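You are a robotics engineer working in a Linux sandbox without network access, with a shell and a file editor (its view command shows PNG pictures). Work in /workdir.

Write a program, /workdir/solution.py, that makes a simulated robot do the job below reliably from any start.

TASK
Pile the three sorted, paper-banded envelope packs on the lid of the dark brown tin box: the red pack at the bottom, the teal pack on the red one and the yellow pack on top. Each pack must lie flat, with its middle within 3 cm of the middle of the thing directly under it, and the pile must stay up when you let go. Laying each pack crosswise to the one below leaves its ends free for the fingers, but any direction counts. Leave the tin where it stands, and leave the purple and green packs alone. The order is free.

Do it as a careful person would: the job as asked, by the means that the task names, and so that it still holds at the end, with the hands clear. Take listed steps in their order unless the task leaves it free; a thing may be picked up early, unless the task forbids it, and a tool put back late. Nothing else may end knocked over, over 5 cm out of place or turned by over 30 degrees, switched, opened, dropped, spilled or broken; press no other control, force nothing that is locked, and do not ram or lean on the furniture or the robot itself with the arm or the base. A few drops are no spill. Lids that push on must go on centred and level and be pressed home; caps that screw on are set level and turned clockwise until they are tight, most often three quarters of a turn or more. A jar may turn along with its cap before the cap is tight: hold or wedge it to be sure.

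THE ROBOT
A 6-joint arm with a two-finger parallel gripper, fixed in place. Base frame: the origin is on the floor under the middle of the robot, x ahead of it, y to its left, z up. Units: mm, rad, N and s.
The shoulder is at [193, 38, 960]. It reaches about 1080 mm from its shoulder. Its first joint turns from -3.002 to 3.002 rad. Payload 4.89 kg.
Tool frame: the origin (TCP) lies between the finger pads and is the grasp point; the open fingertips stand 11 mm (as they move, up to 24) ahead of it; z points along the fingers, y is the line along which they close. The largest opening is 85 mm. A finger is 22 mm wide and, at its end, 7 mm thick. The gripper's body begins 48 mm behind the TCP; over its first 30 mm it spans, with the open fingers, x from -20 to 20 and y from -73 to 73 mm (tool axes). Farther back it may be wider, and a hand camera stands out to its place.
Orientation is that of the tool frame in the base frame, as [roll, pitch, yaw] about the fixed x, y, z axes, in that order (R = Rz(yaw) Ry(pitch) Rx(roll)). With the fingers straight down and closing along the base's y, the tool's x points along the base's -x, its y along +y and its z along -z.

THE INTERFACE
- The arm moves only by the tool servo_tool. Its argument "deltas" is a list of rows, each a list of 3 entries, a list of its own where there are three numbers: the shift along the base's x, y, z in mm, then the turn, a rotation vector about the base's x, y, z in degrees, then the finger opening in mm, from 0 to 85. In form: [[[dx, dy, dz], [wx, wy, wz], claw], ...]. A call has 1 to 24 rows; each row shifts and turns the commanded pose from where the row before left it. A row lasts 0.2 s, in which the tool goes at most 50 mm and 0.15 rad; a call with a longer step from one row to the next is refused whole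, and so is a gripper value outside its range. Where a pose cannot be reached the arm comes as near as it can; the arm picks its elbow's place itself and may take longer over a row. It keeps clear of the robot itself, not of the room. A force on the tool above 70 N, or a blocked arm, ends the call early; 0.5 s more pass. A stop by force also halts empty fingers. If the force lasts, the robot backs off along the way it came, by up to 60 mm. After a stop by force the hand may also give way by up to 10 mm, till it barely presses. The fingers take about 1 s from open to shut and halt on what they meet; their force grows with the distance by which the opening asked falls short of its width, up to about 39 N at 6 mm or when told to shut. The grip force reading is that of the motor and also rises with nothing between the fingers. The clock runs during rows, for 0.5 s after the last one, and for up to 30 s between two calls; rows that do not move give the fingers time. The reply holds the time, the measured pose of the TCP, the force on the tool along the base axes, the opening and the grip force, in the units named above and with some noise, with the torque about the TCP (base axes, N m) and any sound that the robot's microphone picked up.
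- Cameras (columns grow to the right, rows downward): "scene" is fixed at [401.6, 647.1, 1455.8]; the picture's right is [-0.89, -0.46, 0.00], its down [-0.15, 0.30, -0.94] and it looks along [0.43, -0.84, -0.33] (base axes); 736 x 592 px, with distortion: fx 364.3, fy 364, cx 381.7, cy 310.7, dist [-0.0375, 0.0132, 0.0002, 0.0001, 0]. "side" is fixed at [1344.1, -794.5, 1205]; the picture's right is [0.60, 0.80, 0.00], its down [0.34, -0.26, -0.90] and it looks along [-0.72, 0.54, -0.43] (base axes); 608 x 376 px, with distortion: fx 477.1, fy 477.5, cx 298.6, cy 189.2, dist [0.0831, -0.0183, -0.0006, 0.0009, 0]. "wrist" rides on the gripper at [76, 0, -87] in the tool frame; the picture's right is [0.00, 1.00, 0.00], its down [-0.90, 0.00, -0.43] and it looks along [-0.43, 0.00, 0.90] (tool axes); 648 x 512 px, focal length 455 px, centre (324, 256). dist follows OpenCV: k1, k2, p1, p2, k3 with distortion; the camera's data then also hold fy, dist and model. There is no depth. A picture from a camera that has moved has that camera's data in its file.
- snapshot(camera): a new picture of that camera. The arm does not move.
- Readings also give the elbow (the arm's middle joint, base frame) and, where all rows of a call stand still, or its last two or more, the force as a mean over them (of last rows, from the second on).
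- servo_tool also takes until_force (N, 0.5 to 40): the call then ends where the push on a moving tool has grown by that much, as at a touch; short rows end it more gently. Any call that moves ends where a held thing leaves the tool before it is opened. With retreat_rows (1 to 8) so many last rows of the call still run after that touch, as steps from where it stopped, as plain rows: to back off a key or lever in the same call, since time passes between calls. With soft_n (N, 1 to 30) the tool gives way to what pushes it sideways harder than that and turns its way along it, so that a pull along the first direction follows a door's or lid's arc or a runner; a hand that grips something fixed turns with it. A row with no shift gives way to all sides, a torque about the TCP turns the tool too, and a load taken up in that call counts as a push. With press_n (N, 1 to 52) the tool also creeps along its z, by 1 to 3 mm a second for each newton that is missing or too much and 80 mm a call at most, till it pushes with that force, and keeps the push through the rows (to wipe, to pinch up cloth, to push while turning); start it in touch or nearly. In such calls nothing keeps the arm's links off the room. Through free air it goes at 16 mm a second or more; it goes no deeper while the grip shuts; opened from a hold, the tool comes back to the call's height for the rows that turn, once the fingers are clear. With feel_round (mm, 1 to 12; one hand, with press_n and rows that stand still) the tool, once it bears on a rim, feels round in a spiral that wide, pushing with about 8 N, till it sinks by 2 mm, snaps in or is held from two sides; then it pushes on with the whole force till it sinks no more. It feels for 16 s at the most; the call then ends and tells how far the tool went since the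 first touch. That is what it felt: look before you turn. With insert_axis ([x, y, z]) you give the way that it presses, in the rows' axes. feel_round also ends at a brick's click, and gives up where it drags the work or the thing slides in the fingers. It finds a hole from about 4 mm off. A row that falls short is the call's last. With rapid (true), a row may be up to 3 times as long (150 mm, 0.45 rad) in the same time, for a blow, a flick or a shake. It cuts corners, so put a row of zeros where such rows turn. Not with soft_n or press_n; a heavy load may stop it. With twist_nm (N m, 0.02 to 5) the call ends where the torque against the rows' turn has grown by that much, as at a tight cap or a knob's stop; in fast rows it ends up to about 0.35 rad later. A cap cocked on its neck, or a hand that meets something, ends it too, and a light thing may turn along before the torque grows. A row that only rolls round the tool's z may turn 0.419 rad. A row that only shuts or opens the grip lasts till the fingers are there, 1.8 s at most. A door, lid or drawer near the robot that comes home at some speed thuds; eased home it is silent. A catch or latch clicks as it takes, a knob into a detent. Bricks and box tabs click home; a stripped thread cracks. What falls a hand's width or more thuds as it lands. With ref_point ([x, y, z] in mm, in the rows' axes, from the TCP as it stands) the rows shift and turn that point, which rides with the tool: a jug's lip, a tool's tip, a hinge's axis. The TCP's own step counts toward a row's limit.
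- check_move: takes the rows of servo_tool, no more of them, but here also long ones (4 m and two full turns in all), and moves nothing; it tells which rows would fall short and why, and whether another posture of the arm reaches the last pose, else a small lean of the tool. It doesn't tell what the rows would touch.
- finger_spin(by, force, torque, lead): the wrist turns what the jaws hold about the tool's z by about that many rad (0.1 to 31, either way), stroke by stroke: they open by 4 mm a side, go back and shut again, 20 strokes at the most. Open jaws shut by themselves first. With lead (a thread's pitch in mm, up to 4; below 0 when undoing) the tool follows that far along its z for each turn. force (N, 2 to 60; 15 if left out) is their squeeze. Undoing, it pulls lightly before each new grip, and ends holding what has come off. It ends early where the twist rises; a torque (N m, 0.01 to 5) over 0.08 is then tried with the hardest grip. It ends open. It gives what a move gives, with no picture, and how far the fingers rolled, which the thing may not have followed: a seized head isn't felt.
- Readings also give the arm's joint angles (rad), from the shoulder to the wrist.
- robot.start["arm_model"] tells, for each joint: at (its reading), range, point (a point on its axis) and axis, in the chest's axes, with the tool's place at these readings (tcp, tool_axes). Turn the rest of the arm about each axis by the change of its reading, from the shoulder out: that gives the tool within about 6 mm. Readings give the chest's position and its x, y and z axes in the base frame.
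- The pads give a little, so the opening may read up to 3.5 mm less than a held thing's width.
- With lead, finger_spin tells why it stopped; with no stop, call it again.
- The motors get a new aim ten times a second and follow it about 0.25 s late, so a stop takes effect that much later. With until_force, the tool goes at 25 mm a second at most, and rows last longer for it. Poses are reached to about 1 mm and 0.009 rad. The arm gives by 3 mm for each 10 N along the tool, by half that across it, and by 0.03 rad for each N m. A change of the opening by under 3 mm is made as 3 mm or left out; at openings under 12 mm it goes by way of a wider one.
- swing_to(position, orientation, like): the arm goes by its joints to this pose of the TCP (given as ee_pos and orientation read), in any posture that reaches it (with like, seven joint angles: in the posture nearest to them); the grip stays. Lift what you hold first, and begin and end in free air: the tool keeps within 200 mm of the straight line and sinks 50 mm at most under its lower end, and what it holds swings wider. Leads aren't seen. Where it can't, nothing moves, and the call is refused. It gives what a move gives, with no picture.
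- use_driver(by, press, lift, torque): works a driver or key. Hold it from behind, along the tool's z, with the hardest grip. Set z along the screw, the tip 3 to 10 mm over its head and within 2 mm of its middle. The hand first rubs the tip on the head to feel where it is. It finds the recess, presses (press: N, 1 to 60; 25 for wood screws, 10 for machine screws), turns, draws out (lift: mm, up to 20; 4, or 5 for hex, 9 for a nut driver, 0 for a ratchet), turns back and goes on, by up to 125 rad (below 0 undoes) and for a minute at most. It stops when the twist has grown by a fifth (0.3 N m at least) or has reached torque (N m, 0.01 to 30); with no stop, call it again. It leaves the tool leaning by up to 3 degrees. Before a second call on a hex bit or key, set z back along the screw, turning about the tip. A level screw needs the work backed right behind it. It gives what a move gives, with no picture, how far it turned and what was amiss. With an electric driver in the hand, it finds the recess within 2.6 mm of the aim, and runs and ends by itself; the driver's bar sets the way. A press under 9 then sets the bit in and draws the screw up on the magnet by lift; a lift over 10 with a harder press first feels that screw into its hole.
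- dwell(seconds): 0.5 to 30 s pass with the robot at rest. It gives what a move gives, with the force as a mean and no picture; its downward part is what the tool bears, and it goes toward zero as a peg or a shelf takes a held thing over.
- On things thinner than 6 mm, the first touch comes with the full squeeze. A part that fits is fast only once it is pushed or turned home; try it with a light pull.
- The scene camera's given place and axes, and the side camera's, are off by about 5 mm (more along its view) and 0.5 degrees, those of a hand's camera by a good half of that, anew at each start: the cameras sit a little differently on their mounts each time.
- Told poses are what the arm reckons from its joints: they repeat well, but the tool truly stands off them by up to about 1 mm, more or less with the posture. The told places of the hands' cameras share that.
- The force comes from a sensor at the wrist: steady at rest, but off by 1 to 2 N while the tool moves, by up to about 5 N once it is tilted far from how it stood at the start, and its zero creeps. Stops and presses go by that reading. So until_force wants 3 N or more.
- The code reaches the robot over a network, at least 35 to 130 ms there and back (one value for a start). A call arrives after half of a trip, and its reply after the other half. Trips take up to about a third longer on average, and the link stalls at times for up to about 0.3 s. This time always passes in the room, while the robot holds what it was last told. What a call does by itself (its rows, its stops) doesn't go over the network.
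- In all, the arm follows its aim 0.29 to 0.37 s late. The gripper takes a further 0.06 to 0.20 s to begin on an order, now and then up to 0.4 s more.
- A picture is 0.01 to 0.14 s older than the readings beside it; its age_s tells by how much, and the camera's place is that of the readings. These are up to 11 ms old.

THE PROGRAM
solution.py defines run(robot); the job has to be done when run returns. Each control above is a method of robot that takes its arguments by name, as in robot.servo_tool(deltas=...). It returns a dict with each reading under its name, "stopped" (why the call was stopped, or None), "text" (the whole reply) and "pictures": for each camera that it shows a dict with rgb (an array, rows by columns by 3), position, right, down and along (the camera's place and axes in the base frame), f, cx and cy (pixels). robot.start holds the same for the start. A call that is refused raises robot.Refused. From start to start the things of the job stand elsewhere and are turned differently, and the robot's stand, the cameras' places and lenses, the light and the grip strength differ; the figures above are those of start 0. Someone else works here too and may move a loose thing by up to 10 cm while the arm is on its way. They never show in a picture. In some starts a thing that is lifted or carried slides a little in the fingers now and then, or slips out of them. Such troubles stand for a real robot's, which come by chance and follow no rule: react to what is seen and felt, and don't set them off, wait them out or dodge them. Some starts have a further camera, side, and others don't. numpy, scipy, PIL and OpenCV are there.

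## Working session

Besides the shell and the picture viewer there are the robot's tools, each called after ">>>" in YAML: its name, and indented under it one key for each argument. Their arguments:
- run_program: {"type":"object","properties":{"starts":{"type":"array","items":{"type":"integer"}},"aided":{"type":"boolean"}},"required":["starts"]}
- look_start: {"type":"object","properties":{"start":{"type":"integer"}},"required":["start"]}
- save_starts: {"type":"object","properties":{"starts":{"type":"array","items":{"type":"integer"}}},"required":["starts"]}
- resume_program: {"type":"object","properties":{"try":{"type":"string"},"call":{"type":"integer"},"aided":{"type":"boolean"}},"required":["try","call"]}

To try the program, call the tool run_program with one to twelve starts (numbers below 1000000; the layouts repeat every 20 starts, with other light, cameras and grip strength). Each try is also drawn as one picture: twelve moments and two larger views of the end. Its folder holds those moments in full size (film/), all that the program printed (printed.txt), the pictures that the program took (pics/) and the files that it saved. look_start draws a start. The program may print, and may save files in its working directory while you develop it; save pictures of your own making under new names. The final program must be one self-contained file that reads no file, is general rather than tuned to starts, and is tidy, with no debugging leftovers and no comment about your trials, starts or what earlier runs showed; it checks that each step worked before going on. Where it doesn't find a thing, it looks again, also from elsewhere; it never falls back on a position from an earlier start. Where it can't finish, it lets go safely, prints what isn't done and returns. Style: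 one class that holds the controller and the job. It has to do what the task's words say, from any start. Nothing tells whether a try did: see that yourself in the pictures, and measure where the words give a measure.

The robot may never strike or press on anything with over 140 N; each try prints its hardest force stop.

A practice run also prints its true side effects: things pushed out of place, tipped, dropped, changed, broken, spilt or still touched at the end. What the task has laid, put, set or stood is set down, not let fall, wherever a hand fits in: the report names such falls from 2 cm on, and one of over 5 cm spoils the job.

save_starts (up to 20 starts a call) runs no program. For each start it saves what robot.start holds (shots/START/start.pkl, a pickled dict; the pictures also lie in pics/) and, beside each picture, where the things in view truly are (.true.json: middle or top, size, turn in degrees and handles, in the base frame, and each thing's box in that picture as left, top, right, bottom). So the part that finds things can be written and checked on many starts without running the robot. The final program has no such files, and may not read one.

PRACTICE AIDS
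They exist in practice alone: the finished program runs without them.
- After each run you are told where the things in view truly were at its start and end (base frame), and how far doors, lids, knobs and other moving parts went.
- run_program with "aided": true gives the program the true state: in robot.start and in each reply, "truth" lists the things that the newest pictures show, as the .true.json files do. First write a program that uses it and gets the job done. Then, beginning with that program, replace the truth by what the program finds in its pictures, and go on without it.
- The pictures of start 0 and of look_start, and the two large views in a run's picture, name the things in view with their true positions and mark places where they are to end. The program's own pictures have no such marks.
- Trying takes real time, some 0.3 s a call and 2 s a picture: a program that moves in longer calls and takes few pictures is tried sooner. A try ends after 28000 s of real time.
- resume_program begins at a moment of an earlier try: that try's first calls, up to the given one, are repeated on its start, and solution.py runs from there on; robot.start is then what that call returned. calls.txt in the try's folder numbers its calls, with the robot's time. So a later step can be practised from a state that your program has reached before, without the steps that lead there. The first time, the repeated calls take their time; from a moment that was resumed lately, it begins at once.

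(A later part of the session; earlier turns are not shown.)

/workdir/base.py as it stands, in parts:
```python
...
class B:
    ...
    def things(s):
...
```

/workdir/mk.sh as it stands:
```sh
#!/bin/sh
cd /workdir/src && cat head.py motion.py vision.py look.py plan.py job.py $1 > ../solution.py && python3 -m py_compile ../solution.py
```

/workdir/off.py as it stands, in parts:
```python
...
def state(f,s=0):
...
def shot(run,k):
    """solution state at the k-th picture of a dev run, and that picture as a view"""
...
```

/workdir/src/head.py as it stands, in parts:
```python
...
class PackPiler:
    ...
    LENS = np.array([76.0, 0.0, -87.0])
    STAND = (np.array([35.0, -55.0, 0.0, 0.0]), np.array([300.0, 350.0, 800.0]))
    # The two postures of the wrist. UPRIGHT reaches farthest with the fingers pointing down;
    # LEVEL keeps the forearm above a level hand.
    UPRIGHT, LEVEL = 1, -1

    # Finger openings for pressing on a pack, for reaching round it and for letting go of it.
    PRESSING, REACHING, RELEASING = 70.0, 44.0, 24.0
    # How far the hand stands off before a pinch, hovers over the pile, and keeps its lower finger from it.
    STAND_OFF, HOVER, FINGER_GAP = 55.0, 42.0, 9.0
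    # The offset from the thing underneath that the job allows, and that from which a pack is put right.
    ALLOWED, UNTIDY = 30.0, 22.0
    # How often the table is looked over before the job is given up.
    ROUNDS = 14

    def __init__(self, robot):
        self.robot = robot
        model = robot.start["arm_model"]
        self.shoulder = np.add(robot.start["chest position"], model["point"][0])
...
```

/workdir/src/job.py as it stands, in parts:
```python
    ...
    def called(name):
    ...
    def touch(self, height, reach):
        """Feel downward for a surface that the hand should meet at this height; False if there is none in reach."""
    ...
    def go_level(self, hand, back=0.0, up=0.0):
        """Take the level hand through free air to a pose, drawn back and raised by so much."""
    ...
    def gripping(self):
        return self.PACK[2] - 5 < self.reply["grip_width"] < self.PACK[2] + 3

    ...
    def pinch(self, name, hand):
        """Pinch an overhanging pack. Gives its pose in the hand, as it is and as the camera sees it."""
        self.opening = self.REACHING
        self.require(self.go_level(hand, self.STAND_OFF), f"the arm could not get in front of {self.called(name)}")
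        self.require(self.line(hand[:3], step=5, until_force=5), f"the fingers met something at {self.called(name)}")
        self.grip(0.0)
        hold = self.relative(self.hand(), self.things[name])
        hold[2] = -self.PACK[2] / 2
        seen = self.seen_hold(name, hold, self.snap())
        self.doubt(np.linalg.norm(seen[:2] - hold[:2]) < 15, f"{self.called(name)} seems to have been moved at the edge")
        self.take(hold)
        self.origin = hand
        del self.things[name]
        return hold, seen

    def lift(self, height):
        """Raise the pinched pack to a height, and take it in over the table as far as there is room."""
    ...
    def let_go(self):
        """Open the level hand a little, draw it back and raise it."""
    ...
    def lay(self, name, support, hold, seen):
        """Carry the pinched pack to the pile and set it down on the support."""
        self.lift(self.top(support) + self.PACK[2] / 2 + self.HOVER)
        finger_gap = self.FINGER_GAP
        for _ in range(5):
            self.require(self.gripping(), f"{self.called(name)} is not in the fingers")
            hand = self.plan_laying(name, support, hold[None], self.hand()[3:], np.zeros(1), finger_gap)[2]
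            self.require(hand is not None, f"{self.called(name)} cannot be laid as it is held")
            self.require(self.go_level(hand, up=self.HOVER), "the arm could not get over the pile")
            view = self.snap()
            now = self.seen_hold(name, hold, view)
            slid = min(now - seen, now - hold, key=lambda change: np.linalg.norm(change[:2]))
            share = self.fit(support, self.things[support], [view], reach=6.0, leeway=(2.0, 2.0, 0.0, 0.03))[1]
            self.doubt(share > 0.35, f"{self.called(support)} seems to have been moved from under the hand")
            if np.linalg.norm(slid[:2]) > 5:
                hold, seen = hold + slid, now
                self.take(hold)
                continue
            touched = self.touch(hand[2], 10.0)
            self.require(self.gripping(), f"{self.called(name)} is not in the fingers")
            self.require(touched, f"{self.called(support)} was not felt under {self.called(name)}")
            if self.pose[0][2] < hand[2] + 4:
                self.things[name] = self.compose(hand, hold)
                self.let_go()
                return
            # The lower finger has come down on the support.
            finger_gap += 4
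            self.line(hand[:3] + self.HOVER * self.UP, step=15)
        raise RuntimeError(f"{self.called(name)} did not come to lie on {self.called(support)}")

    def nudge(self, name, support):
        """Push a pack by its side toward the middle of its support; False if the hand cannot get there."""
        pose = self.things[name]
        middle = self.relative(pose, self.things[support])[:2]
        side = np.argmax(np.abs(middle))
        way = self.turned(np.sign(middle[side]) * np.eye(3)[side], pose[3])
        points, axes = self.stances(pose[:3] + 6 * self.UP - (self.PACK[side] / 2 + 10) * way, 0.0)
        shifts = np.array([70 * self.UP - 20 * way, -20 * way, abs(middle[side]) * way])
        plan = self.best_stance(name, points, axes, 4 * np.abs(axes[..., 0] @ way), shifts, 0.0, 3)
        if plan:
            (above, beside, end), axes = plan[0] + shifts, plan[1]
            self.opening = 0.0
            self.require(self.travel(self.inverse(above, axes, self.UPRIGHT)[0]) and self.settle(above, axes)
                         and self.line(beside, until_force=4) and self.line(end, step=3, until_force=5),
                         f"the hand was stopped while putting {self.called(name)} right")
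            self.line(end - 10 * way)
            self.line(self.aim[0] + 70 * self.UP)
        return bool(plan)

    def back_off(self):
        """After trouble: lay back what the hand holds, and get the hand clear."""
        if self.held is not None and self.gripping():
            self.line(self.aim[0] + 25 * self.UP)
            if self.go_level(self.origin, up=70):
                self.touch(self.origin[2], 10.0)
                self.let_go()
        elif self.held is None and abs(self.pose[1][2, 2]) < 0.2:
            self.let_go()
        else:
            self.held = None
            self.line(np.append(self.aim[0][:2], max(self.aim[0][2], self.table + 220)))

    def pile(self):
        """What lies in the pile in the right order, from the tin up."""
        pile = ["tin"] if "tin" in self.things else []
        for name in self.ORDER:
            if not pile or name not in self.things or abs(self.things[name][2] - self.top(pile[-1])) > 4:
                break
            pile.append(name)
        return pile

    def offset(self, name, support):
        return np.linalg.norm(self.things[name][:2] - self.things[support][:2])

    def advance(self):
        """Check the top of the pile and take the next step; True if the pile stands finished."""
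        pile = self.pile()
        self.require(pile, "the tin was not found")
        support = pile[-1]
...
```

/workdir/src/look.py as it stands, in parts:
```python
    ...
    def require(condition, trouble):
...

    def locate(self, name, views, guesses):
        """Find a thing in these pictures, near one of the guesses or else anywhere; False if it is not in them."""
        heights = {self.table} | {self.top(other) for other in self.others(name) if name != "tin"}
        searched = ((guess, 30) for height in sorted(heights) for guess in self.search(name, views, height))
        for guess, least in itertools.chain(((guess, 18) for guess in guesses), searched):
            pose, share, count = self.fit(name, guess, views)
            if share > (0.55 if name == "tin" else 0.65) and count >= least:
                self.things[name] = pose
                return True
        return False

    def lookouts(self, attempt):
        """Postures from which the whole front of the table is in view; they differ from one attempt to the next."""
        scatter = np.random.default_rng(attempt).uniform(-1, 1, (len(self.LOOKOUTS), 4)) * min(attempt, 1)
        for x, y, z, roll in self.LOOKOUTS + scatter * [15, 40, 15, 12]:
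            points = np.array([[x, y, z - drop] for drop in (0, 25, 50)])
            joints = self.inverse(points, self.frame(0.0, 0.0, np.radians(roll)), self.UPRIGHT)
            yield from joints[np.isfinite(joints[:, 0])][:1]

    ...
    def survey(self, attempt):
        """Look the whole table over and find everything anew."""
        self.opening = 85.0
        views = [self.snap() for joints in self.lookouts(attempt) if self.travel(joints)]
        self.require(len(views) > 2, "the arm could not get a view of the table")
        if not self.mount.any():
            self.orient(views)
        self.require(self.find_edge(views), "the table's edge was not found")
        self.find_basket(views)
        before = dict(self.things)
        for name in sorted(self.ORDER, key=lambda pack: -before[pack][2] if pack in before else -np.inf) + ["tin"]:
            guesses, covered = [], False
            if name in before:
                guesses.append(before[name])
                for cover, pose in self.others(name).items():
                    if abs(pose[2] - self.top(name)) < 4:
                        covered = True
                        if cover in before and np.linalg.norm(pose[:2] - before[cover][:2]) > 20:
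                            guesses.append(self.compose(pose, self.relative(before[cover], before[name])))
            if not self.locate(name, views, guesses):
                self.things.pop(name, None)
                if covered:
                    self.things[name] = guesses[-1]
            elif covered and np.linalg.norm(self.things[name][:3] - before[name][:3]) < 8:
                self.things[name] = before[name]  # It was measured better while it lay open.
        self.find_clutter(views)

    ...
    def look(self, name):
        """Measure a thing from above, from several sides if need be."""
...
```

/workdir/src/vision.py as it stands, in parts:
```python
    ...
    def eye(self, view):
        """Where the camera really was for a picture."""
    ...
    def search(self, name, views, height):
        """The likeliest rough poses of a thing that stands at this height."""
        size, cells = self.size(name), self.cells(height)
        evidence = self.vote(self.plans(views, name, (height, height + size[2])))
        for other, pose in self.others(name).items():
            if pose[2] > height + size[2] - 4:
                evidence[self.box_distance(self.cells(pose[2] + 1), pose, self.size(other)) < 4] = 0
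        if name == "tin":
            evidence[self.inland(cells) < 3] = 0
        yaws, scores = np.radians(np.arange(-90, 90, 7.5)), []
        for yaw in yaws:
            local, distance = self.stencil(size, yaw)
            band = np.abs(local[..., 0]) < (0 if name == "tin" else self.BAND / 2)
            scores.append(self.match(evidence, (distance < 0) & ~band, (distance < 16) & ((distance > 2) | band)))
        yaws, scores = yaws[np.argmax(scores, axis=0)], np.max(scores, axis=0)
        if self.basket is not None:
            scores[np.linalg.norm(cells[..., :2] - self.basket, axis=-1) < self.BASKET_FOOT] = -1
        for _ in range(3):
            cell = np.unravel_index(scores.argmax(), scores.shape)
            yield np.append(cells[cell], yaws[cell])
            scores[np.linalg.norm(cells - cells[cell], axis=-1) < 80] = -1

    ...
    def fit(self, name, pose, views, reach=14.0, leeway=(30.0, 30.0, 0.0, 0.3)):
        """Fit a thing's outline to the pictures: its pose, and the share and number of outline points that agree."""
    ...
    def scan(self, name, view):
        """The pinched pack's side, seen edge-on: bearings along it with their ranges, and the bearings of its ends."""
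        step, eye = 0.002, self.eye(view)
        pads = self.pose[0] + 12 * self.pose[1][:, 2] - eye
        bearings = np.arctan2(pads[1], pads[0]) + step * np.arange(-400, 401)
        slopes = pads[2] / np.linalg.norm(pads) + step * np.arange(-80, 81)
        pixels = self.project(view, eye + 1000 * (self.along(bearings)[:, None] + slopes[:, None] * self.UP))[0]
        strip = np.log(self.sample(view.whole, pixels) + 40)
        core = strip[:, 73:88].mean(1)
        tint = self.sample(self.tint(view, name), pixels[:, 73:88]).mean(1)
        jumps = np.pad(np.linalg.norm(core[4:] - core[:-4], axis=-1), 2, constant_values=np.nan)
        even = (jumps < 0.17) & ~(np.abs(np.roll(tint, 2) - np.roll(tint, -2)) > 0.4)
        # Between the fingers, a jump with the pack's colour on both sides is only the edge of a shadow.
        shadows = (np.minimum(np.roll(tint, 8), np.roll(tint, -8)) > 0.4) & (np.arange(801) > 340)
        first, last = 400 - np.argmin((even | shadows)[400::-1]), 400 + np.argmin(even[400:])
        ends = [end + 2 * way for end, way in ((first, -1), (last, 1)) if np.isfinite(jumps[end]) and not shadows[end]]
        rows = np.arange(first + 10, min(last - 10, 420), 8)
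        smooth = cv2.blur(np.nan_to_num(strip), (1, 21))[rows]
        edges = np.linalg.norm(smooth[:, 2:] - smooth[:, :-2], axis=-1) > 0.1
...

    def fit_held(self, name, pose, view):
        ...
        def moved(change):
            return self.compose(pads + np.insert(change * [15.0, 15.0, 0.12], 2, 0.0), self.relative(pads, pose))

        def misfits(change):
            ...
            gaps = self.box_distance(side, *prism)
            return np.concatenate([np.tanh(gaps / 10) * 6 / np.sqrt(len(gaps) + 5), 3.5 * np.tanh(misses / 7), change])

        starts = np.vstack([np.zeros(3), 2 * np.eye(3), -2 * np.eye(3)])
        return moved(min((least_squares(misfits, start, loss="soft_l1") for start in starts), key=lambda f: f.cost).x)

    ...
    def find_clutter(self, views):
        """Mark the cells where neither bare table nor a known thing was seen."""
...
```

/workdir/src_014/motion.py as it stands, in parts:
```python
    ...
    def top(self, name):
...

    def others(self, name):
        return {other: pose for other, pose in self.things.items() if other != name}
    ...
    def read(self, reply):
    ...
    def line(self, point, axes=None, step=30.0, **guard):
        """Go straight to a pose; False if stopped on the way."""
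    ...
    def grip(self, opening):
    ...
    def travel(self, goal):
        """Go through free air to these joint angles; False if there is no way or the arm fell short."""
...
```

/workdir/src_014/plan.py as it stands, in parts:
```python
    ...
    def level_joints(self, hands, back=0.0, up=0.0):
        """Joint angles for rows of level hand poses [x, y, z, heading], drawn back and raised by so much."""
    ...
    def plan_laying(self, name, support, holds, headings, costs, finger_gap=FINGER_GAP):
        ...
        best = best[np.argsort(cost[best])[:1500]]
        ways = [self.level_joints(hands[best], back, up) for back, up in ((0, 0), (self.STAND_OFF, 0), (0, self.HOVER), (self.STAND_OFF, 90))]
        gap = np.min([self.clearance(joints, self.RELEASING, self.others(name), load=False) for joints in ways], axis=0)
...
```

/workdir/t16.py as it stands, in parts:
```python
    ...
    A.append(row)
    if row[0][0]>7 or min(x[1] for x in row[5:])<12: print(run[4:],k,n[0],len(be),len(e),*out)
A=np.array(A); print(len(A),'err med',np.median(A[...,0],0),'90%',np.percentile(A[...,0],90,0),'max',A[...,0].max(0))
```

View /workdir/v/a.png

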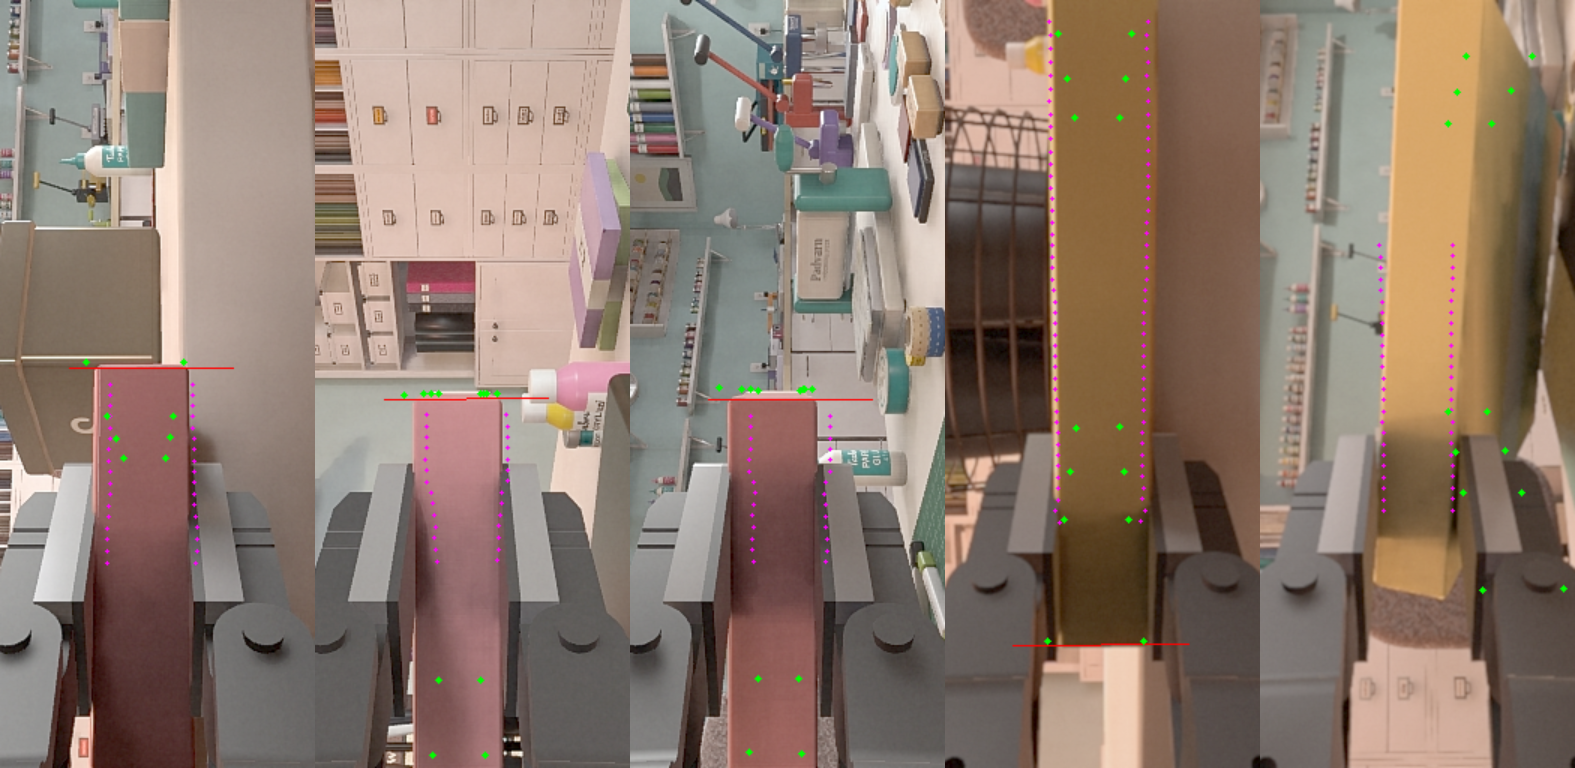

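```bash
cd /workdir; python3 - <<'E'
p='src/vision.py'; s=open(p).read()
s=s.replace("rows = np.arange(first + 10, min(last - 10, 420), 8)","rows = np.arange(first + 8, min(last - 8, 335), 6)")
s=s.replace("smooth = cv2.blur(np.nan_to_num(strip), (1, 21))[rows]","smooth = cv2.blur(np.nan_to_num(strip), (1, 13))[rows]")
s=s.replace("np.tanh(gaps / 10) * 6 / np.sqrt(len(gaps) + 5), 3.5 * np.tanh(misses / 7), change])","np.tanh(gaps / 14) * 5 / np.sqrt(len(gaps) + 6), 3 * np.tanh(misses / 7), change])")
s=s.replace("change * [15.0, 15.0, 0.12]","change * [20.0, 20.0, 0.08]")
s=s.replace('least_squares(misfits, start, loss="soft_l1") for start in starts','least_squares(misfits, start) for start in starts')
s=s.replace("starts = np.vstack([np.zeros(3), 2 * np.eye(3), -2 * np.eye(3)])","starts = np.vstack([np.zeros(3), 1.5 * np.eye(3), -1.5 * np.eye(3)])")
open(p,'w').write(s)
E
sed -i 's/if row\[0\]\[0\]>7 or min(x\[1\] for x in row\[5:\])<12:/if row[0][0]>7:/; s/^D=.*/D=((0,0,0),(-20,0,0),(0,10,0),(0,-10,0),(0,0,.08),(0,45,0),(0,-45,0),(-30,0,0)); A=[]/' t16.py; echo "print('alarm share',(A[...,1]>15).mean(0))" >> t16.py;  python3 t16.py $(ls runs | grep '^01[23457]')
```

```text
start10 11 r 7 1 (-10  -3  -0) (-27  -8   1) ( -9  -3  -0) (-10  -3  -0) (-16  -1   4) ( -9  -2  -0) (-27 -10  -1) (-31 -10   1)
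start10 12 r 7 1 (-10  -2  -0) (-27  -8   0) (-10  -2  -0) (-10  -2  -0) (-17  -0   4) (-10  -1  -0) (-27  -9  -1) (-31 -10   1)
start10 13 r 6 1 (-11  -3  -0) (-13  -3   0) (-11  -3  -0) (-11  -3  -0) (-18  -1   4) (-11  -2  -0) (-25  -9  -1) (-30  -9   0)
start10 35 y 20 0 ( 10   3   0) (  8   8   1) (  8  12  -0) ( 13  -7   0) (  8  10   4) (  0  45  -0) ( 19 -34   1) (  7  11   1)
start10 36 y 34 0 (  9   2  -0) (  7   8   0) (  6  11  -0) ( 11  -7  -0) (  6   8   4) (  2  29  -1) ( 18 -35   0) (  6  10   1)
285 err med [2.2 2.4 2.5 2.3 3.7 2.9 3.4 2.9] 90% [ 4.1 22.2  6.   5.9  8.1 18.1 40.3 32. ] max [11.6 35.7 14.3 14.2 17.8 88.6 55.6 37. ]
alarm share [0.  0.9 0.  0.  0.  1.  0.9 0.8]
```

```bash
cd /workdir; python3 - <<'E'
p='src/look.py'; s=open(p).read()
old=s[s.index('    def locate(self'):s.index('    def lookouts(self')]
new='''    def locate(self, name, views, fits):
        """A thing's pose, by the best of these fits or else by a search everywhere; None if it is not in the pictures."""
        if not any(share > 0.8 and count >= 30 for _, share, count in fits):
            heights = {self.table} | {self.top(other) for other in self.others(name) if name != "tin"}
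            fits = fits + [self.fit(name, guess, views) for height in heights for guess in self.search(name, views, height)]
        fits = [fit for fit in fits if fit[1] > (0.55 if name == "tin" else 0.65) and fit[2] >= 30]
        return max(fits, key=lambda fit: fit[1] * fit[2])[0] if fits else None

    def refind(self, name, views, before):
        """Bring a thing's pose up to date, or forget it. One that others hide stays where it shows best."""
        guesses = [before[name]] if name in before else []
        covers = [cover for cover in self.others(name) if guesses and self.rests_on(cover, name)]
        for cover in covers:
            shift = self.things[cover] - before.get(cover, self.things[cover])
            if np.linalg.norm(shift[:2]) > 15:
                guesses.append(before[name] + shift * [1, 1, 0, 0])
        fits = [self.fit(name, guess, views) for guess in guesses]
        pose = self.locate(name, views, fits)
        if covers and (pose is None or np.linalg.norm(pose[:3] - before[name][:3]) < 8):
            pose = guesses[np.argmax([count for _, _, count in fits])]
        if pose is None:
            self.things.pop(name, None)
        else:
            self.things[name] = pose

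'''
s=s.replace(old,new)
old=s[s.index('            guesses, covered = [], False'):s.index('        self.find_clutter(views)')]
s=s.replace(old,"            self.refind(name, views, before)\n")
open(p,'w').write(s)

p='src/head.py'; s=open(p).read()
s=s.replace('''    def others(self, name):''','''    def offset(self, name, support):
        return np.linalg.norm(self.things[name][:2] - self.things[support][:2])

    def rests_on(self, name, support):
        return abs(self.things[name][2] - self.top(support)) < 4 and self.offset(name, support) < 140

    def others(self, name):''')
s=s.replace('''    # How far the hand stands off before a pinch, hovers over the pile, and keeps its lower finger from it.
    STAND_OFF, HOVER, FINGER_GAP = 55.0, 42.0, 9.0
''','''    # How far the hand stands off before a pinch, and how far it keeps its lower finger from the pile.
    STAND_OFF, FINGER_GAP = 55.0, 9.0
    # Heights over the pile: for carrying a pack, which may droop, and for the last look before it is set down.
    CARRY, HOVER = 70.0, 42.0
''')
open(p,'w').write(s)

p='src/plan.py'; s=open(p).read()
s=s.replace("(0, self.HOVER)","(0, self.CARRY)")
open(p,'w').write(s)

p='src/vision.py'; s=open(p).read()
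s=s.replace("axis=-1) < self.BASKET_FOOT] = -1","axis=-1) < self.BASKET_FOOT + 20] = -1")
open(p,'w').write(s)

p='src/job.py'; s=open(p).read()
s=s.replace('''    def offset(self, name, support):
        return np.linalg.norm(self.things[name][:2] - self.things[support][:2])

''','')
s=s.replace("name not in self.things or abs(self.things[name][2] - self.top(pile[-1])) > 4:","name not in self.things or not self.rests_on(name, pile[-1]):")
s=s.replace("        return self.PACK[2] - 5 < self.reply[\"grip_width\"] < self.PACK[2] + 3","        return self.reply[\"grip_width\"] > self.PACK[2] / 2")
s=s.replace('''        self.grip(0.0)
        hold =''','''        self.grip(0.0)
        self.require(self.reply["grip_width"] < self.PACK[2] + 3, f"the fingers did not shut on {self.called(name)}")
        hold =''')
s=s.replace("self.lift(self.top(support) + self.PACK[2] / 2 + self.HOVER)","self.lift(self.top(support) + self.PACK[2] / 2 + self.CARRY)")
s=s.replace('''            self.require(self.go_level(hand, up=self.HOVER), "the arm could not get over the pile")
''','''            arrived = self.travel(self.level_joints(hand, up=self.CARRY)[0]) and self.go_level(hand, up=self.HOVER)
            self.require(self.gripping(), f"{self.called(name)} is not in the fingers")
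            self.require(arrived, "the arm could not get over the pile")
''')
s=s.replace('''            self.line(end - 10 * way)
''','''            self.things[name] = pose + np.append(abs(middle[side]) * way, 0.0)
            self.line(end - 10 * way)
''')
s=s.replace('''            if self.go_level(self.origin, up=70):
                self.touch(self.origin[2], 10.0)
                self.let_go()
''','''            self.go_level(self.origin, up=self.CARRY)
            self.touch(self.origin[2], 10.0)
            self.let_go()
''')
open(p,'w').write(s)
E
cat > t28.py <<'E'
# replay every survey of dev runs with the present code
from off import *
import sys,re,glob
for run in sys.argv[1:]:
    L=open(f'runs/{run}/log.txt').read().splitlines(); F=sorted(glob.glob(f'runs/{run}/state_*_survey.pkl')); idx=[i for i,l in enumerate(L) if l.startswith('>> survey')]
    out=[]
    for f,i in list(zip(F,idx))[1:5]:
        ks=[]
        for l in L[i+1:]:
            if '< survey' in l: break
            m=re.search(r'pic(\d+)',l)
            if m: ks.append(int(m.group(1)))
        V=[shot(run,k) for k in ks]; T=V[-1][0].T; V=[v for _,v in V]; b=state(f); before=dict(b.things); t=time.time()
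        for name in sorted(b.ORDER, key=lambda pack: -before[pack][2] if pack in before else -np.inf) + ["tin"]: b.refind(name,V,before)
        out.append([round(float(np.linalg.norm(b.things[n][:3]-T[n][:3]))) if n in b.things else None for n in ('tin',)+b.ORDER])
    print(run,out)
E
python3 t28.py $(ls runs | grep '^017') 015_start13 015_start14 015_start16
```

```text
Traceback (most recent call last):
  File "/workdir/t28.py", line 14, in <module>
    for name in sorted(b.ORDER, key=lambda pack: -before[pack][2] if pack in before else -np.inf) + ["tin"]: b.refind(name,V,before)
                                                                                                             ~~~~~~~~^^^^^^^^^^^^^^^
  File "sol", line 668, in refind
AttributeError: 'PackPiler' object has no attribute 'rests_on'
```

```bash
cd /workdir; grep -n "def others" src/*.py; python3 - <<'E'
p='src/motion.py'; s=open(p).read()
print('def others' in s)
E
```

```text
src/motion.py:55:    def others(self, name):
True
```

```bash
cd /workdir; python3 - <<'E'
p='src/motion.py'; s=open(p).read()
s=s.replace('''    def others(self, name):''','''    def offset(self, name, support):
        return np.linalg.norm(self.things[name][:2] - self.things[support][:2])

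    def rests_on(self, name, support):
        return abs(self.things[name][2] - self.top(support)) < 4 and self.offset(name, support) < 140

    def others(self, name):''')
open(p,'w').write(s)
E
grep -c CARRY src/*.py; python3 t28.py $(ls runs | grep '^017') 015_start13 015_start14 015_start16
```

```text
src/collect.py:0
src/dev.py:0
src/devf.py:0
src/fault.py:0
src/head.py:1
src/job.py:3
src/look.py:0
src/motion.py:0
src/plan.py:1
src/probe.py:0
src/vision.py:0
017_start40 [[2, 1, 2, 1], [2, 1, 1, 1], [2, 1, 1, 2], [2, 1, 1, 2]]
017_start41 [[3, 2, 2, 2], [1, 1, 1, 1], [1, 1, 2, 1], [1, 2, 1, 1]]
017_start42 [[2, 1, 1, 1], [2, 1, 1, 1], [2, 1, 1, 1], [2, 1, 1, 1]]
017_start43 [[2, 1, 1, 1], [2, 1, 2, 1], [2, 4, 1, 1], [2, 4, 1, 1]]
017_start44 [[3, 4, 2, 2], [3, 2, 2, 2], [3, 2, 2, 2], [3, 3, 2, 2]]
017_start45 [[1, 1, 2, 1], [2, 1, 2, 1], [2, 1, 1, 1], [2, 1, 1, 1]]
017_start46 [[2, 2, 4, 1], [1, 2, 3, 1], [1, 1, 3, 1], [1, 1, 1, 1]]
017_start47 [[1, 1, 1, 1], [22, 1, 1, 1], [1, 1, 104, 1], [1, 1, 1, 1]]
017_start48 [[2, None, 2, 1], [2, None, 2, 1], [2, None, 2, 1], [2, None, 2, 1]]
017_start49 [[3, 2, 1, 2], [3, 2, 2, 1], [3, 2, 2, 2], [3, 2, 2, 2]]
017_start50 [[2, 1, 1, 1], [2, 1, 1, 2], [2, 1, 1, 1], [2, 1, 1, 1]]
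017_start51 [[1, 1, 1, 1], [3, 1, 1, 1], [3, 2, 1, 1], [3, 2, 1, 1]]
015_start13 [[1, 1, 2, 2], [1, 1, 2, 2], [1, 1, 2, 1]]
015_start14 [[4, 4, 3, 5], [4, 4, 3, 5], [4, 4, 4, 3]]
015_start16 [[2, 1, 1, 1], [2, 0, 0, 0], [2, 0, 0, 1]]
```

```bash
cd /workdir; grep "things\|^>> \(slide\|pinch\|lay\|nudge\|back\|look\)\|^[!?]" runs/017_start47/log.txt | cut -c1-200; awk '/>> survey 2/,/< survey 2/' runs/017_start47/log.txt | grep "fit tin\|truth" | tail -4 | cut -c1-200;  awk '/>> survey 3/,/< survey 3/' runs/017_start47/log.txt | grep "fit teal\|truth" | tail -4 | cut -c1-200
```

```text
   things {'tin': '[829.2 -86.8 739.2 -33.8d]', 'red': '[729.5 88.4 739.2 0.1d]', 'teal': '[847.4 -265.7 739.2 0.1d]', 'yellow': '[746.7 223.9 739.2 0.1d]'} edge (598.01, 0.00) table 739.2 basket [988
>> look tin
>> slide red [[729.5  88.4] [729.5  88.4] [625.1  63.4]] [729.5  88.4 771.3] R
>> pinch red [555.3 42.8 742.6 -22.5d]
>> lay red tin [57.1 46.6 -8.0 22.2d] [56.5 50.0 -8.0 23.3d]
   things {'tin': '[828.5 -88.2 734.6 -33.7d]', 'teal': '[847.3 -265.9 734.6 0.1d]', 'yellow': '[746.8 223.9 734.6 0.0d]', 'red': '[805.8 -86.7 829.6 46.7d]'} edge (597.94, 0.00) table 734.6 basket [9
>> look red
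>> nudge red tin
   things {'tin': '[828.5 -88.2 734.6 -33.7d]', 'teal': '[847.4 -265.6 734.6 -0.0d]', 'yellow': '[746.9 224.0 734.6 0.1d]', 'red': '[822.1 -101.7 829.6 48.1d]'} edge (598.07, -0.00) table 734.6 basket
>> look red
>> slide teal [[ 847.4 -265.6] [ 847.4 -265.6] [ 625.  -265.6]] [ 867.4 -265.6  766.7] R
>> pinch teal [560.7 -210.6 742.6 -60.0d]
>> lay teal red [79.8 27.1 -8.0 60.1d] [81.8 26.7 -8.0 61.6d]
?? fault drop teal (3, 0.5)
!! the arm could not get over the pile
>> back_off
   things {'tin': '[828.5 -88.2 734.6 -33.7d]', 'yellow': '[746.8 224.1 734.6 0.1d]', 'red': '[822.1 -101.3 829.6 48.2d]', 'teal': '[727.3 -268.1 734.6 0.9d]'} edge (597.90, 0.00) table 734.6 basket [
>> look red
>> slide teal [[ 727.3 -268.1] [ 727.3 -268.1] [ 625.8 -268.2]] [ 727.3 -268.1  766.7] R
>> pinch teal [558.8 -215.5 742.6 -52.5d]
>> lay teal red [82.5 20.8 -8.0 53.8d] [84.1 22.5 -8.0 55.4d]
   things {'tin': '[828.5 -88.2 734.6 -33.7d]', 'yellow': '[746.9 223.8 734.6 0.0d]', 'red': '[822.3 -102.2 829.6 48.0d]', 'teal': '[811.3 -88.7 845.6 25.4d]'} edge (597.99, 0.00) table 734.6 basket [
>> look teal
>> slide yellow [[746.9 223.8] [746.9 223.8] [625.  223.8]] [746.9 223.8 766.7] R
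>> pinch yellow [554.7 261.5 742.6 -15.0d]
>> lay yellow teal [79.6 -16.7 -8.0 14.7d] [78.5 -16.5 -8.0 15.9d]
   things {'red': '[822.3 -102.2 829.6 48.0d]', 'teal': '[810.6 -89.1 845.6 25.5d]', 'yellow': '[806.3 -79.0 861.6 -30.7d]', 'tin': '[828.5 -88.2 734.6 -33.7d]'} edge (597.88, 0.00) table 734.6 basket
>> look yellow
      #108 pic24 truth env [ 823 -101  838] y48 t0 | sea [829 -87 782] y145 t0 | env [ 848 -265  743] y0 t0 | env [747 225 743] y0 t0
      #111 pic25 truth env [ 823 -101  838] y48 t0 | sea [829 -87 782] y145 t0 | env [ 848 -265  743] y0 t0 | env [747 225 743] y0 t0
      #114 pic26 truth env [ 823 -101  838] y48 t0 | sea [829 -87 782] y145 t0 | env [ 848 -265  743] y0 t0 | env [747 225 743] y0 t0
  < fit tin [828.5 -88.2 734.6 -33.7d] (v22, v23, v24, v25, v26) -> ([829.7 -86.9 734.6 -34.4d], 0.72, 62) cpu 0.0
  < fit teal [728.0 -268.0 734.6 0.0d] (v32, v33, v34, v35, v36) -> ([727.3 -268.1 734.6 0.9d], 1.00, 303) cpu 0.0
```

```bash
cd /workdir; python3 - <<'E'
p='src/look.py'; s=open(p).read()
s=s.replace('''            pose = guesses[np.argmax([count for _, _, count in fits])]
''','''            best = max(fits, key=lambda fit: fit[2])[0] if pose is None else pose
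            pose = min(guesses, key=lambda guess: np.linalg.norm(guess[:2] - best[:2]))
''')
open(p,'w').write(s)
E
sed -i 's/    print(run,out)/    print(run,out)/' t28.py; python3 t28.py 017_start47; grep "pic3[26] " runs/017_start47/log.txt; python3 - <<'E'
from off import *
V=[shot('017_start47',k) for k in range(32,37)]; T=V[-1][0].T; V=[v for _,v in V]
import glob
b=state(sorted(glob.glob('runs/017_start47/state_*_survey.pkl'))[3]); b.refind('teal',V,dict(b.things)); print(b.things['teal'],T['teal'])
E
```

```text
017_start47 [[1, 1, 1, 1], [1, 1, 1, 1], [1, 1, 104, 1], [1, 1, 1, 1]]
[ 7.27333588e+02 -2.68133050e+02  7.34574141e+02  1.55121198e-02] [ 623. -265.  735.    0.]
```

```bash
cd /workdir; ./mk.sh dev.py
```

```text
(no output)
```

>>> run_program:
  starts: [213,214,215,216,217,218,219,220,221,222,223,225]
  aided: true

```text
start 213: the program ran to its end; ended at 503 s after 305 calls; force stops 0; side effects: none; picture: runs/018_start213/film.png
truly, at the start (base frame, mm): envelope pack middle [813.0, -266.0, 743.0], turned 0.0 degrees; sealed keepsake tin middle [713.0, -451.0, 782.0], turned 159.0 degrees; envelope pack middle [673.0, -679.0, 743.0], turned 0.0 degrees; envelope pack middle [709.0, -81.0, 743.0], turned 0.0 degrees
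truly, at the end (base frame, mm): envelope pack middle [701.0, -458.0, 838.0], turned 24.0 degrees; sealed keepsake tin middle [713.0, -451.0, 782.0], turned 159.0 degrees; envelope pack middle [694.0, -443.0, 854.0], turned 2.0 degrees; envelope pack middle [693.0, -438.0, 870.0], turned -47.0 degrees
truly, parts that move: turning tool caddy basket turns from 0 (shut) to 360 (open) degrees: -0 at the start, -0 to -0 on the way, -0 at the end
Looking again: the teal pack did not come to lie on the red pack.
Done: the red pack lies 14 mm from the middle of the tin.
Done: the teal pack lies 15 mm from the middle of the red pack.
Done: the yellow pack lies 6 mm from the middle of the teal pack.
time 503.1 calls 305 pics 60

start 214: the program ran to its end; ended at 352 s after 208 calls; force stops 0; side effects: none; picture: runs/018_start214/film.png
truly, at the start (base frame, mm): envelope pack middle [662.0, -7.0, 743.0], turned 0.0 degrees; sealed keepsake tin middle [774.0, -161.0, 782.0], turned 24.0 degrees; envelope pack middle [702.0, -317.0, 743.0], turned 0.0 degrees; envelope pack middle [850.0, 98.0, 743.0], turned 0.0 degrees
truly, at the end (base frame, mm): envelope pack middle [770.0, -155.0, 838.0], turned -87.0 degrees; sealed keepsake tin middle [774.0, -161.0, 782.0], turned 24.0 degrees; envelope pack middle [762.0, -155.0, 854.0], turned 58.0 degrees; envelope pack middle [754.0, -148.0, 870.0], turned 5.0 degrees
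truly, parts that move: turning tool caddy basket turns from 0 (shut) to 360 (open) degrees: -0 at the start, -0 to -0 on the way, -0 at the end
Done: the red pack lies 6 mm from the middle of the tin.
Done: the teal pack lies 8 mm from the middle of the red pack.
Done: the yellow pack lies 11 mm from the middle of the teal pack.
time 351.7 calls 208 pics 41

start 215: the program ran to its end; ended at 355 s after 201 calls; force stops 0; side effects: none; picture: runs/018_start215/film.png
truly, at the start (base frame, mm): envelope pack middle [796.0, 66.0, 743.0], turned 0.0 degrees; sealed keepsake tin middle [859.0, -91.0, 782.0], turned -77.0 degrees; envelope pack middle [920.0, -383.0, 743.0], turned 0.0 degrees; envelope pack middle [768.0, 234.0, 743.0], turned 0.0 degrees
truly, at the end (base frame, mm): envelope pack middle [857.0, -89.0, 838.0], turned 38.0 degrees; sealed keepsake tin middle [859.0, -91.0, 782.0], turned -77.0 degrees; envelope pack middle [847.0, -78.0, 854.0], turned 19.0 degrees; envelope pack middle [843.0, -68.0, 870.0], turned -38.0 degrees; black caddy cup middle [937.0, 197.0, 827.0], turned -90.0 degrees; black caddy cup middle [1043.0, 168.0, 827.0], turned -90.0 degrees; felt pen middle [935.0, 282.0, 860.0], turned -90.0 degrees
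truly, parts that move: turning tool caddy basket turns from 0 (shut) to 360 (open) degrees: -0 at the start, -0 to -0 on the way, -0 at the end
Done: the red pack lies 3 mm from the middle of the tin.
Done: the teal pack lies 14 mm from the middle of the red pack.
Done: the yellow pack lies 11 mm from the middle of the teal pack.
time 354.9 calls 201 pics 39

start 216: the program ran to its end; ended at 371 s after 206 calls; force stops 0; side effects: none; picture: runs/018_start216/film.png
truly, at the start (base frame, mm): envelope pack middle [828.0, -127.0, 743.0], turned 0.0 degrees; sealed keepsake tin middle [672.0, -399.0, 782.0], turned 127.0 degrees; envelope pack middle [843.0, -506.0, 743.0], turned 0.0 degrees; envelope pack middle [722.0, 7.0, 743.0], turned 0.0 degrees
truly, at the end (base frame, mm): envelope pack middle [668.0, -401.0, 838.0], turned 8.0 degrees; sealed keepsake tin middle [672.0, -399.0, 782.0], turned 127.0 degrees; envelope pack middle [666.0, -390.0, 854.0], turned -22.0 degrees; envelope pack middle [673.0, -382.0, 870.0], turned -68.0 degrees
truly, parts that move: turning tool caddy basket turns from 0 (shut) to 360 (open) degrees: -0 at the start, -0 to -0 on the way, -0 at the end
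Done: the red pack lies 6 mm from the middle of the tin.
Done: the teal pack lies 10 mm from the middle of the red pack.
Done: the yellow pack lies 12 mm from the middle of the teal pack.
time 371.2 calls 206 pics 41

start 217: the program ran to its end; ended at 356 s after 201 calls; force stops 0; side effects: none; picture: runs/018_start217/film.png
truly, at the start (base frame, mm): envelope pack middle [724.0, -29.0, 743.0], turned 0.0 degrees; sealed keepsake tin middle [818.0, -186.0, 782.0], turned -32.0 degrees; envelope pack middle [855.0, -350.0, 743.0], turned 0.0 degrees; envelope pack middle [733.0, 251.0, 743.0], turned 0.0 degrees
truly, at the end (base frame, mm): envelope pack middle [812.0, -195.0, 838.0], turned 28.0 degrees; sealed keepsake tin middle [818.0, -186.0, 782.0], turned -32.0 degrees; envelope pack middle [807.0, -188.0, 854.0], turned -12.0 degrees; envelope pack middle [808.0, -179.0, 870.0], turned -71.0 degrees
truly, parts that move: turning tool caddy basket turns from 0 (shut) to 360 (open) degrees: -0 at the start, -0 to -0 on the way, -0 at the end
Done: the red pack lies 12 mm from the middle of the tin.
Done: the teal pack lies 8 mm from the middle of the red pack.
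Done: the yellow pack lies 10 mm from the middle of the teal pack.
time 355.7 calls 201 pics 40

start 218: the program ran to its end; ended at 337 s after 198 calls; force stops 0; side effects: none; picture: runs/018_start218/film.png
truly, at the start (base frame, mm): envelope pack middle [663.0, -262.0, 743.0], turned 0.0 degrees; sealed keepsake tin middle [852.0, -370.0, 782.0], turned 110.0 degrees; envelope pack middle [741.0, -527.0, 743.0], turned 0.0 degrees; envelope pack middle [830.0, -154.0, 743.0], turned 0.0 degrees
truly, at the end (base frame, mm): envelope pack middle [848.0, -368.0, 838.0], turned 48.0 degrees; sealed keepsake tin middle [852.0, -370.0, 782.0], turned 110.0 degrees; envelope pack middle [839.0, -358.0, 854.0], turned 20.0 degrees; envelope pack middle [837.0, -354.0, 870.0], turned -28.0 degrees
truly, parts that move: turning tool caddy basket turns from 0 (shut) to 360 (open) degrees: -0 at the start, -0 to -0 on the way, -0 at the end
Done: the red pack lies 3 mm from the middle of the tin.
Done: the teal pack lies 14 mm from the middle of the red pack.
Done: the yellow pack lies 5 mm from the middle of the teal pack.
time 336.6 calls 198 pics 39

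start 219: the program ran to its end; ended at 341 s after 195 calls; force stops 0; side effects: none; picture: runs/018_start219/film.png
truly, at the start (base frame, mm): envelope pack middle [711.0, 71.0, 743.0], turned 0.0 degrees; sealed keepsake tin middle [797.0, -145.0, 782.0], turned -28.0 degrees; envelope pack middle [738.0, -292.0, 743.0], turned 0.0 degrees; envelope pack middle [740.0, 339.0, 743.0], turned 0.0 degrees; black caddy cup middle [937.0, 247.0, 827.0], turned -90.0 degrees; felt pen middle [935.0, 332.0, 860.0], turned -90.0 degrees
truly, at the end (base frame, mm): envelope pack middle [793.0, -155.0, 838.0], turned 28.0 degrees; sealed keepsake tin middle [797.0, -145.0, 782.0], turned -28.0 degrees; envelope pack middle [788.0, -146.0, 854.0], turned -5.0 degrees; envelope pack middle [788.0, -136.0, 870.0], turned -58.0 degrees
truly, parts that move: turning tool caddy basket turns from 0 (shut) to 360 (open) degrees: -0 at the start, -0 to -0 on the way, -0 at the end
Done: the red pack lies 11 mm from the middle of the tin.
Done: the teal pack lies 9 mm from the middle of the red pack.
Done: the yellow pack lies 11 mm from the middle of the teal pack.
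time 340.8 calls 195 pics 39

start 220: the program ran to its end; ended at 374 s after 208 calls; force stops 0; side effects: none; picture: runs/018_start220/film.png
truly, at the start (base frame, mm): envelope pack middle [905.0, -206.0, 743.0], turned 0.0 degrees; sealed keepsake tin middle [800.0, -364.0, 782.0], turned -111.0 degrees; envelope pack middle [729.0, -634.0, 743.0], turned 0.0 degrees; envelope pack middle [834.0, 47.0, 743.0], turned 0.0 degrees
truly, at the end (base frame, mm): envelope pack middle [800.0, -363.0, 838.0], turned 17.0 degrees; sealed keepsake tin middle [800.0, -364.0, 782.0], turned -111.0 degrees; envelope pack middle [796.0, -354.0, 854.0], turned -30.0 degrees; envelope pack middle [802.0, -344.0, 870.0], turned -82.0 degrees
truly, parts that move: turning tool caddy basket turns from 0 (shut) to 360 (open) degrees: -0 at the start, -0 to -0 on the way, -0 at the end
Done: the red pack lies 2 mm from the middle of the tin.
Done: the teal pack lies 10 mm from the middle of the red pack.
Done: the yellow pack lies 12 mm from the middle of the teal pack.
time 373.5 calls 208 pics 40

start 221: the program ran to its end; ended at 364 s after 197 calls; force stops 0; side effects: none; picture: runs/018_start221/film.png
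truly, at the start (base frame, mm): envelope pack middle [863.0, 87.0, 743.0], turned 0.0 degrees; sealed keepsake tin middle [865.0, -192.0, 782.0], turned -129.0 degrees; envelope pack middle [728.0, -370.0, 743.0], turned 0.0 degrees; envelope pack middle [675.0, 259.0, 743.0], turned 0.0 degrees
truly, at the end (base frame, mm): envelope pack middle [857.0, -189.0, 838.0], turned 24.0 degrees; sealed keepsake tin middle [865.0, -192.0, 782.0], turned -129.0 degrees; envelope pack middle [852.0, -179.0, 854.0], turned -48.0 degrees; envelope pack middle [845.0, -187.0, 870.0], turned 5.0 degrees
truly, parts that move: turning tool caddy basket turns from 0 (shut) to 360 (open) degrees: -0 at the start, -0 to -0 on the way, -0 at the end
Done: the red pack lies 9 mm from the middle of the tin.
Done: the teal pack lies 11 mm from the middle of the red pack.
Done: the yellow pack lies 10 mm from the middle of the teal pack.
time 363.7 calls 197 pics 39

start 222: the program ran to its end; ended at 350 s after 196 calls; force stops 0; side effects: none; picture: runs/018_start222/film.png
truly, at the start (base frame, mm): envelope pack middle [833.0, -182.0, 743.0], turned 0.0 degrees; sealed keepsake tin middle [725.0, -379.0, 782.0], turned -19.0 degrees; envelope pack middle [747.0, -601.0, 743.0], turned 0.0 degrees; envelope pack middle [805.0, -11.0, 743.0], turned 0.0 degrees
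truly, at the end (base frame, mm): envelope pack middle [723.0, -389.0, 838.0], turned 28.0 degrees; sealed keepsake tin middle [725.0, -379.0, 782.0], turned -19.0 degrees; envelope pack middle [717.0, -367.0, 854.0], turned 11.0 degrees; envelope pack middle [715.0, -359.0, 870.0], turned -41.0 degrees
truly, parts that move: turning tool caddy basket turns from 0 (shut) to 360 (open) degrees: -0 at the start, -0 to -0 on the way, -0 at the end
Done: the red pack lies 10 mm from the middle of the tin.
Done: the teal pack lies 22 mm from the middle of the red pack.
Done: the yellow pack lies 9 mm from the middle of the teal pack.
time 350.2 calls 196 pics 39

start 223: the program ran to its end; ended at 344 s after 199 calls; force stops 0; side effects: none; picture: runs/018_start223/film.png
truly, at the start (base frame, mm): envelope pack middle [680.0, -57.0, 743.0], turned 0.0 degrees; sealed keepsake tin middle [621.0, -253.0, 782.0], turned -90.0 degrees; envelope pack middle [815.0, -336.0, 743.0], turned 0.0 degrees; envelope pack middle [652.0, 190.0, 743.0], turned 0.0 degrees; felt pen middle [885.0, 282.0, 860.0], turned -90.0 degrees
truly, at the end (base frame, mm): envelope pack middle [617.0, -252.0, 838.0], turned 22.0 degrees; sealed keepsake tin middle [621.0, -253.0, 782.0], turned -90.0 degrees; envelope pack middle [612.0, -238.0, 854.0], turned 0.0 degrees; envelope pack middle [612.0, -229.0, 870.0], turned -55.0 degrees
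truly, parts that move: turning tool caddy basket turns from 0 (shut) to 360 (open) degrees: -0 at the start, -0 to -0 on the way, -0 at the end
Done: the red pack lies 5 mm from the middle of the tin.
Done: the teal pack lies 14 mm from the middle of the red pack.
Done: the yellow pack lies 10 mm from the middle of the teal pack.
time 343.3 calls 199 pics 40

start 225: the program ran to its end; ended at 372 s after 198 calls; force stops 0; side effects: none; picture: runs/018_start225/film.png
truly, at the start (base frame, mm): envelope pack middle [753.0, -74.0, 743.0], turned 0.0 degrees; sealed keepsake tin middle [886.0, -216.0, 782.0], turned -162.0 degrees; envelope pack middle [651.0, -317.0, 743.0], turned 0.0 degrees; envelope pack middle [737.0, 204.0, 743.0], turned 0.0 degrees
truly, at the end (base frame, mm): envelope pack middle [896.0, -226.0, 838.0], turned 57.0 degrees; sealed keepsake tin middle [886.0, -216.0, 782.0], turned -162.0 degrees; envelope pack middle [887.0, -221.0, 854.0], turned -17.0 degrees; envelope pack middle [883.0, -234.0, 870.0], turned 33.0 degrees
truly, parts that move: turning tool caddy basket turns from 0 (shut) to 360 (open) degrees: -0 at the start, -0 to -0 on the way, -0 at the end
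Done: the red pack lies 15 mm from the middle of the tin.
Done: the teal pack lies 10 mm from the middle of the red pack.
Done: the yellow pack lies 13 mm from the middle of the teal pack.
time 372.1 calls 198 pics 40
```

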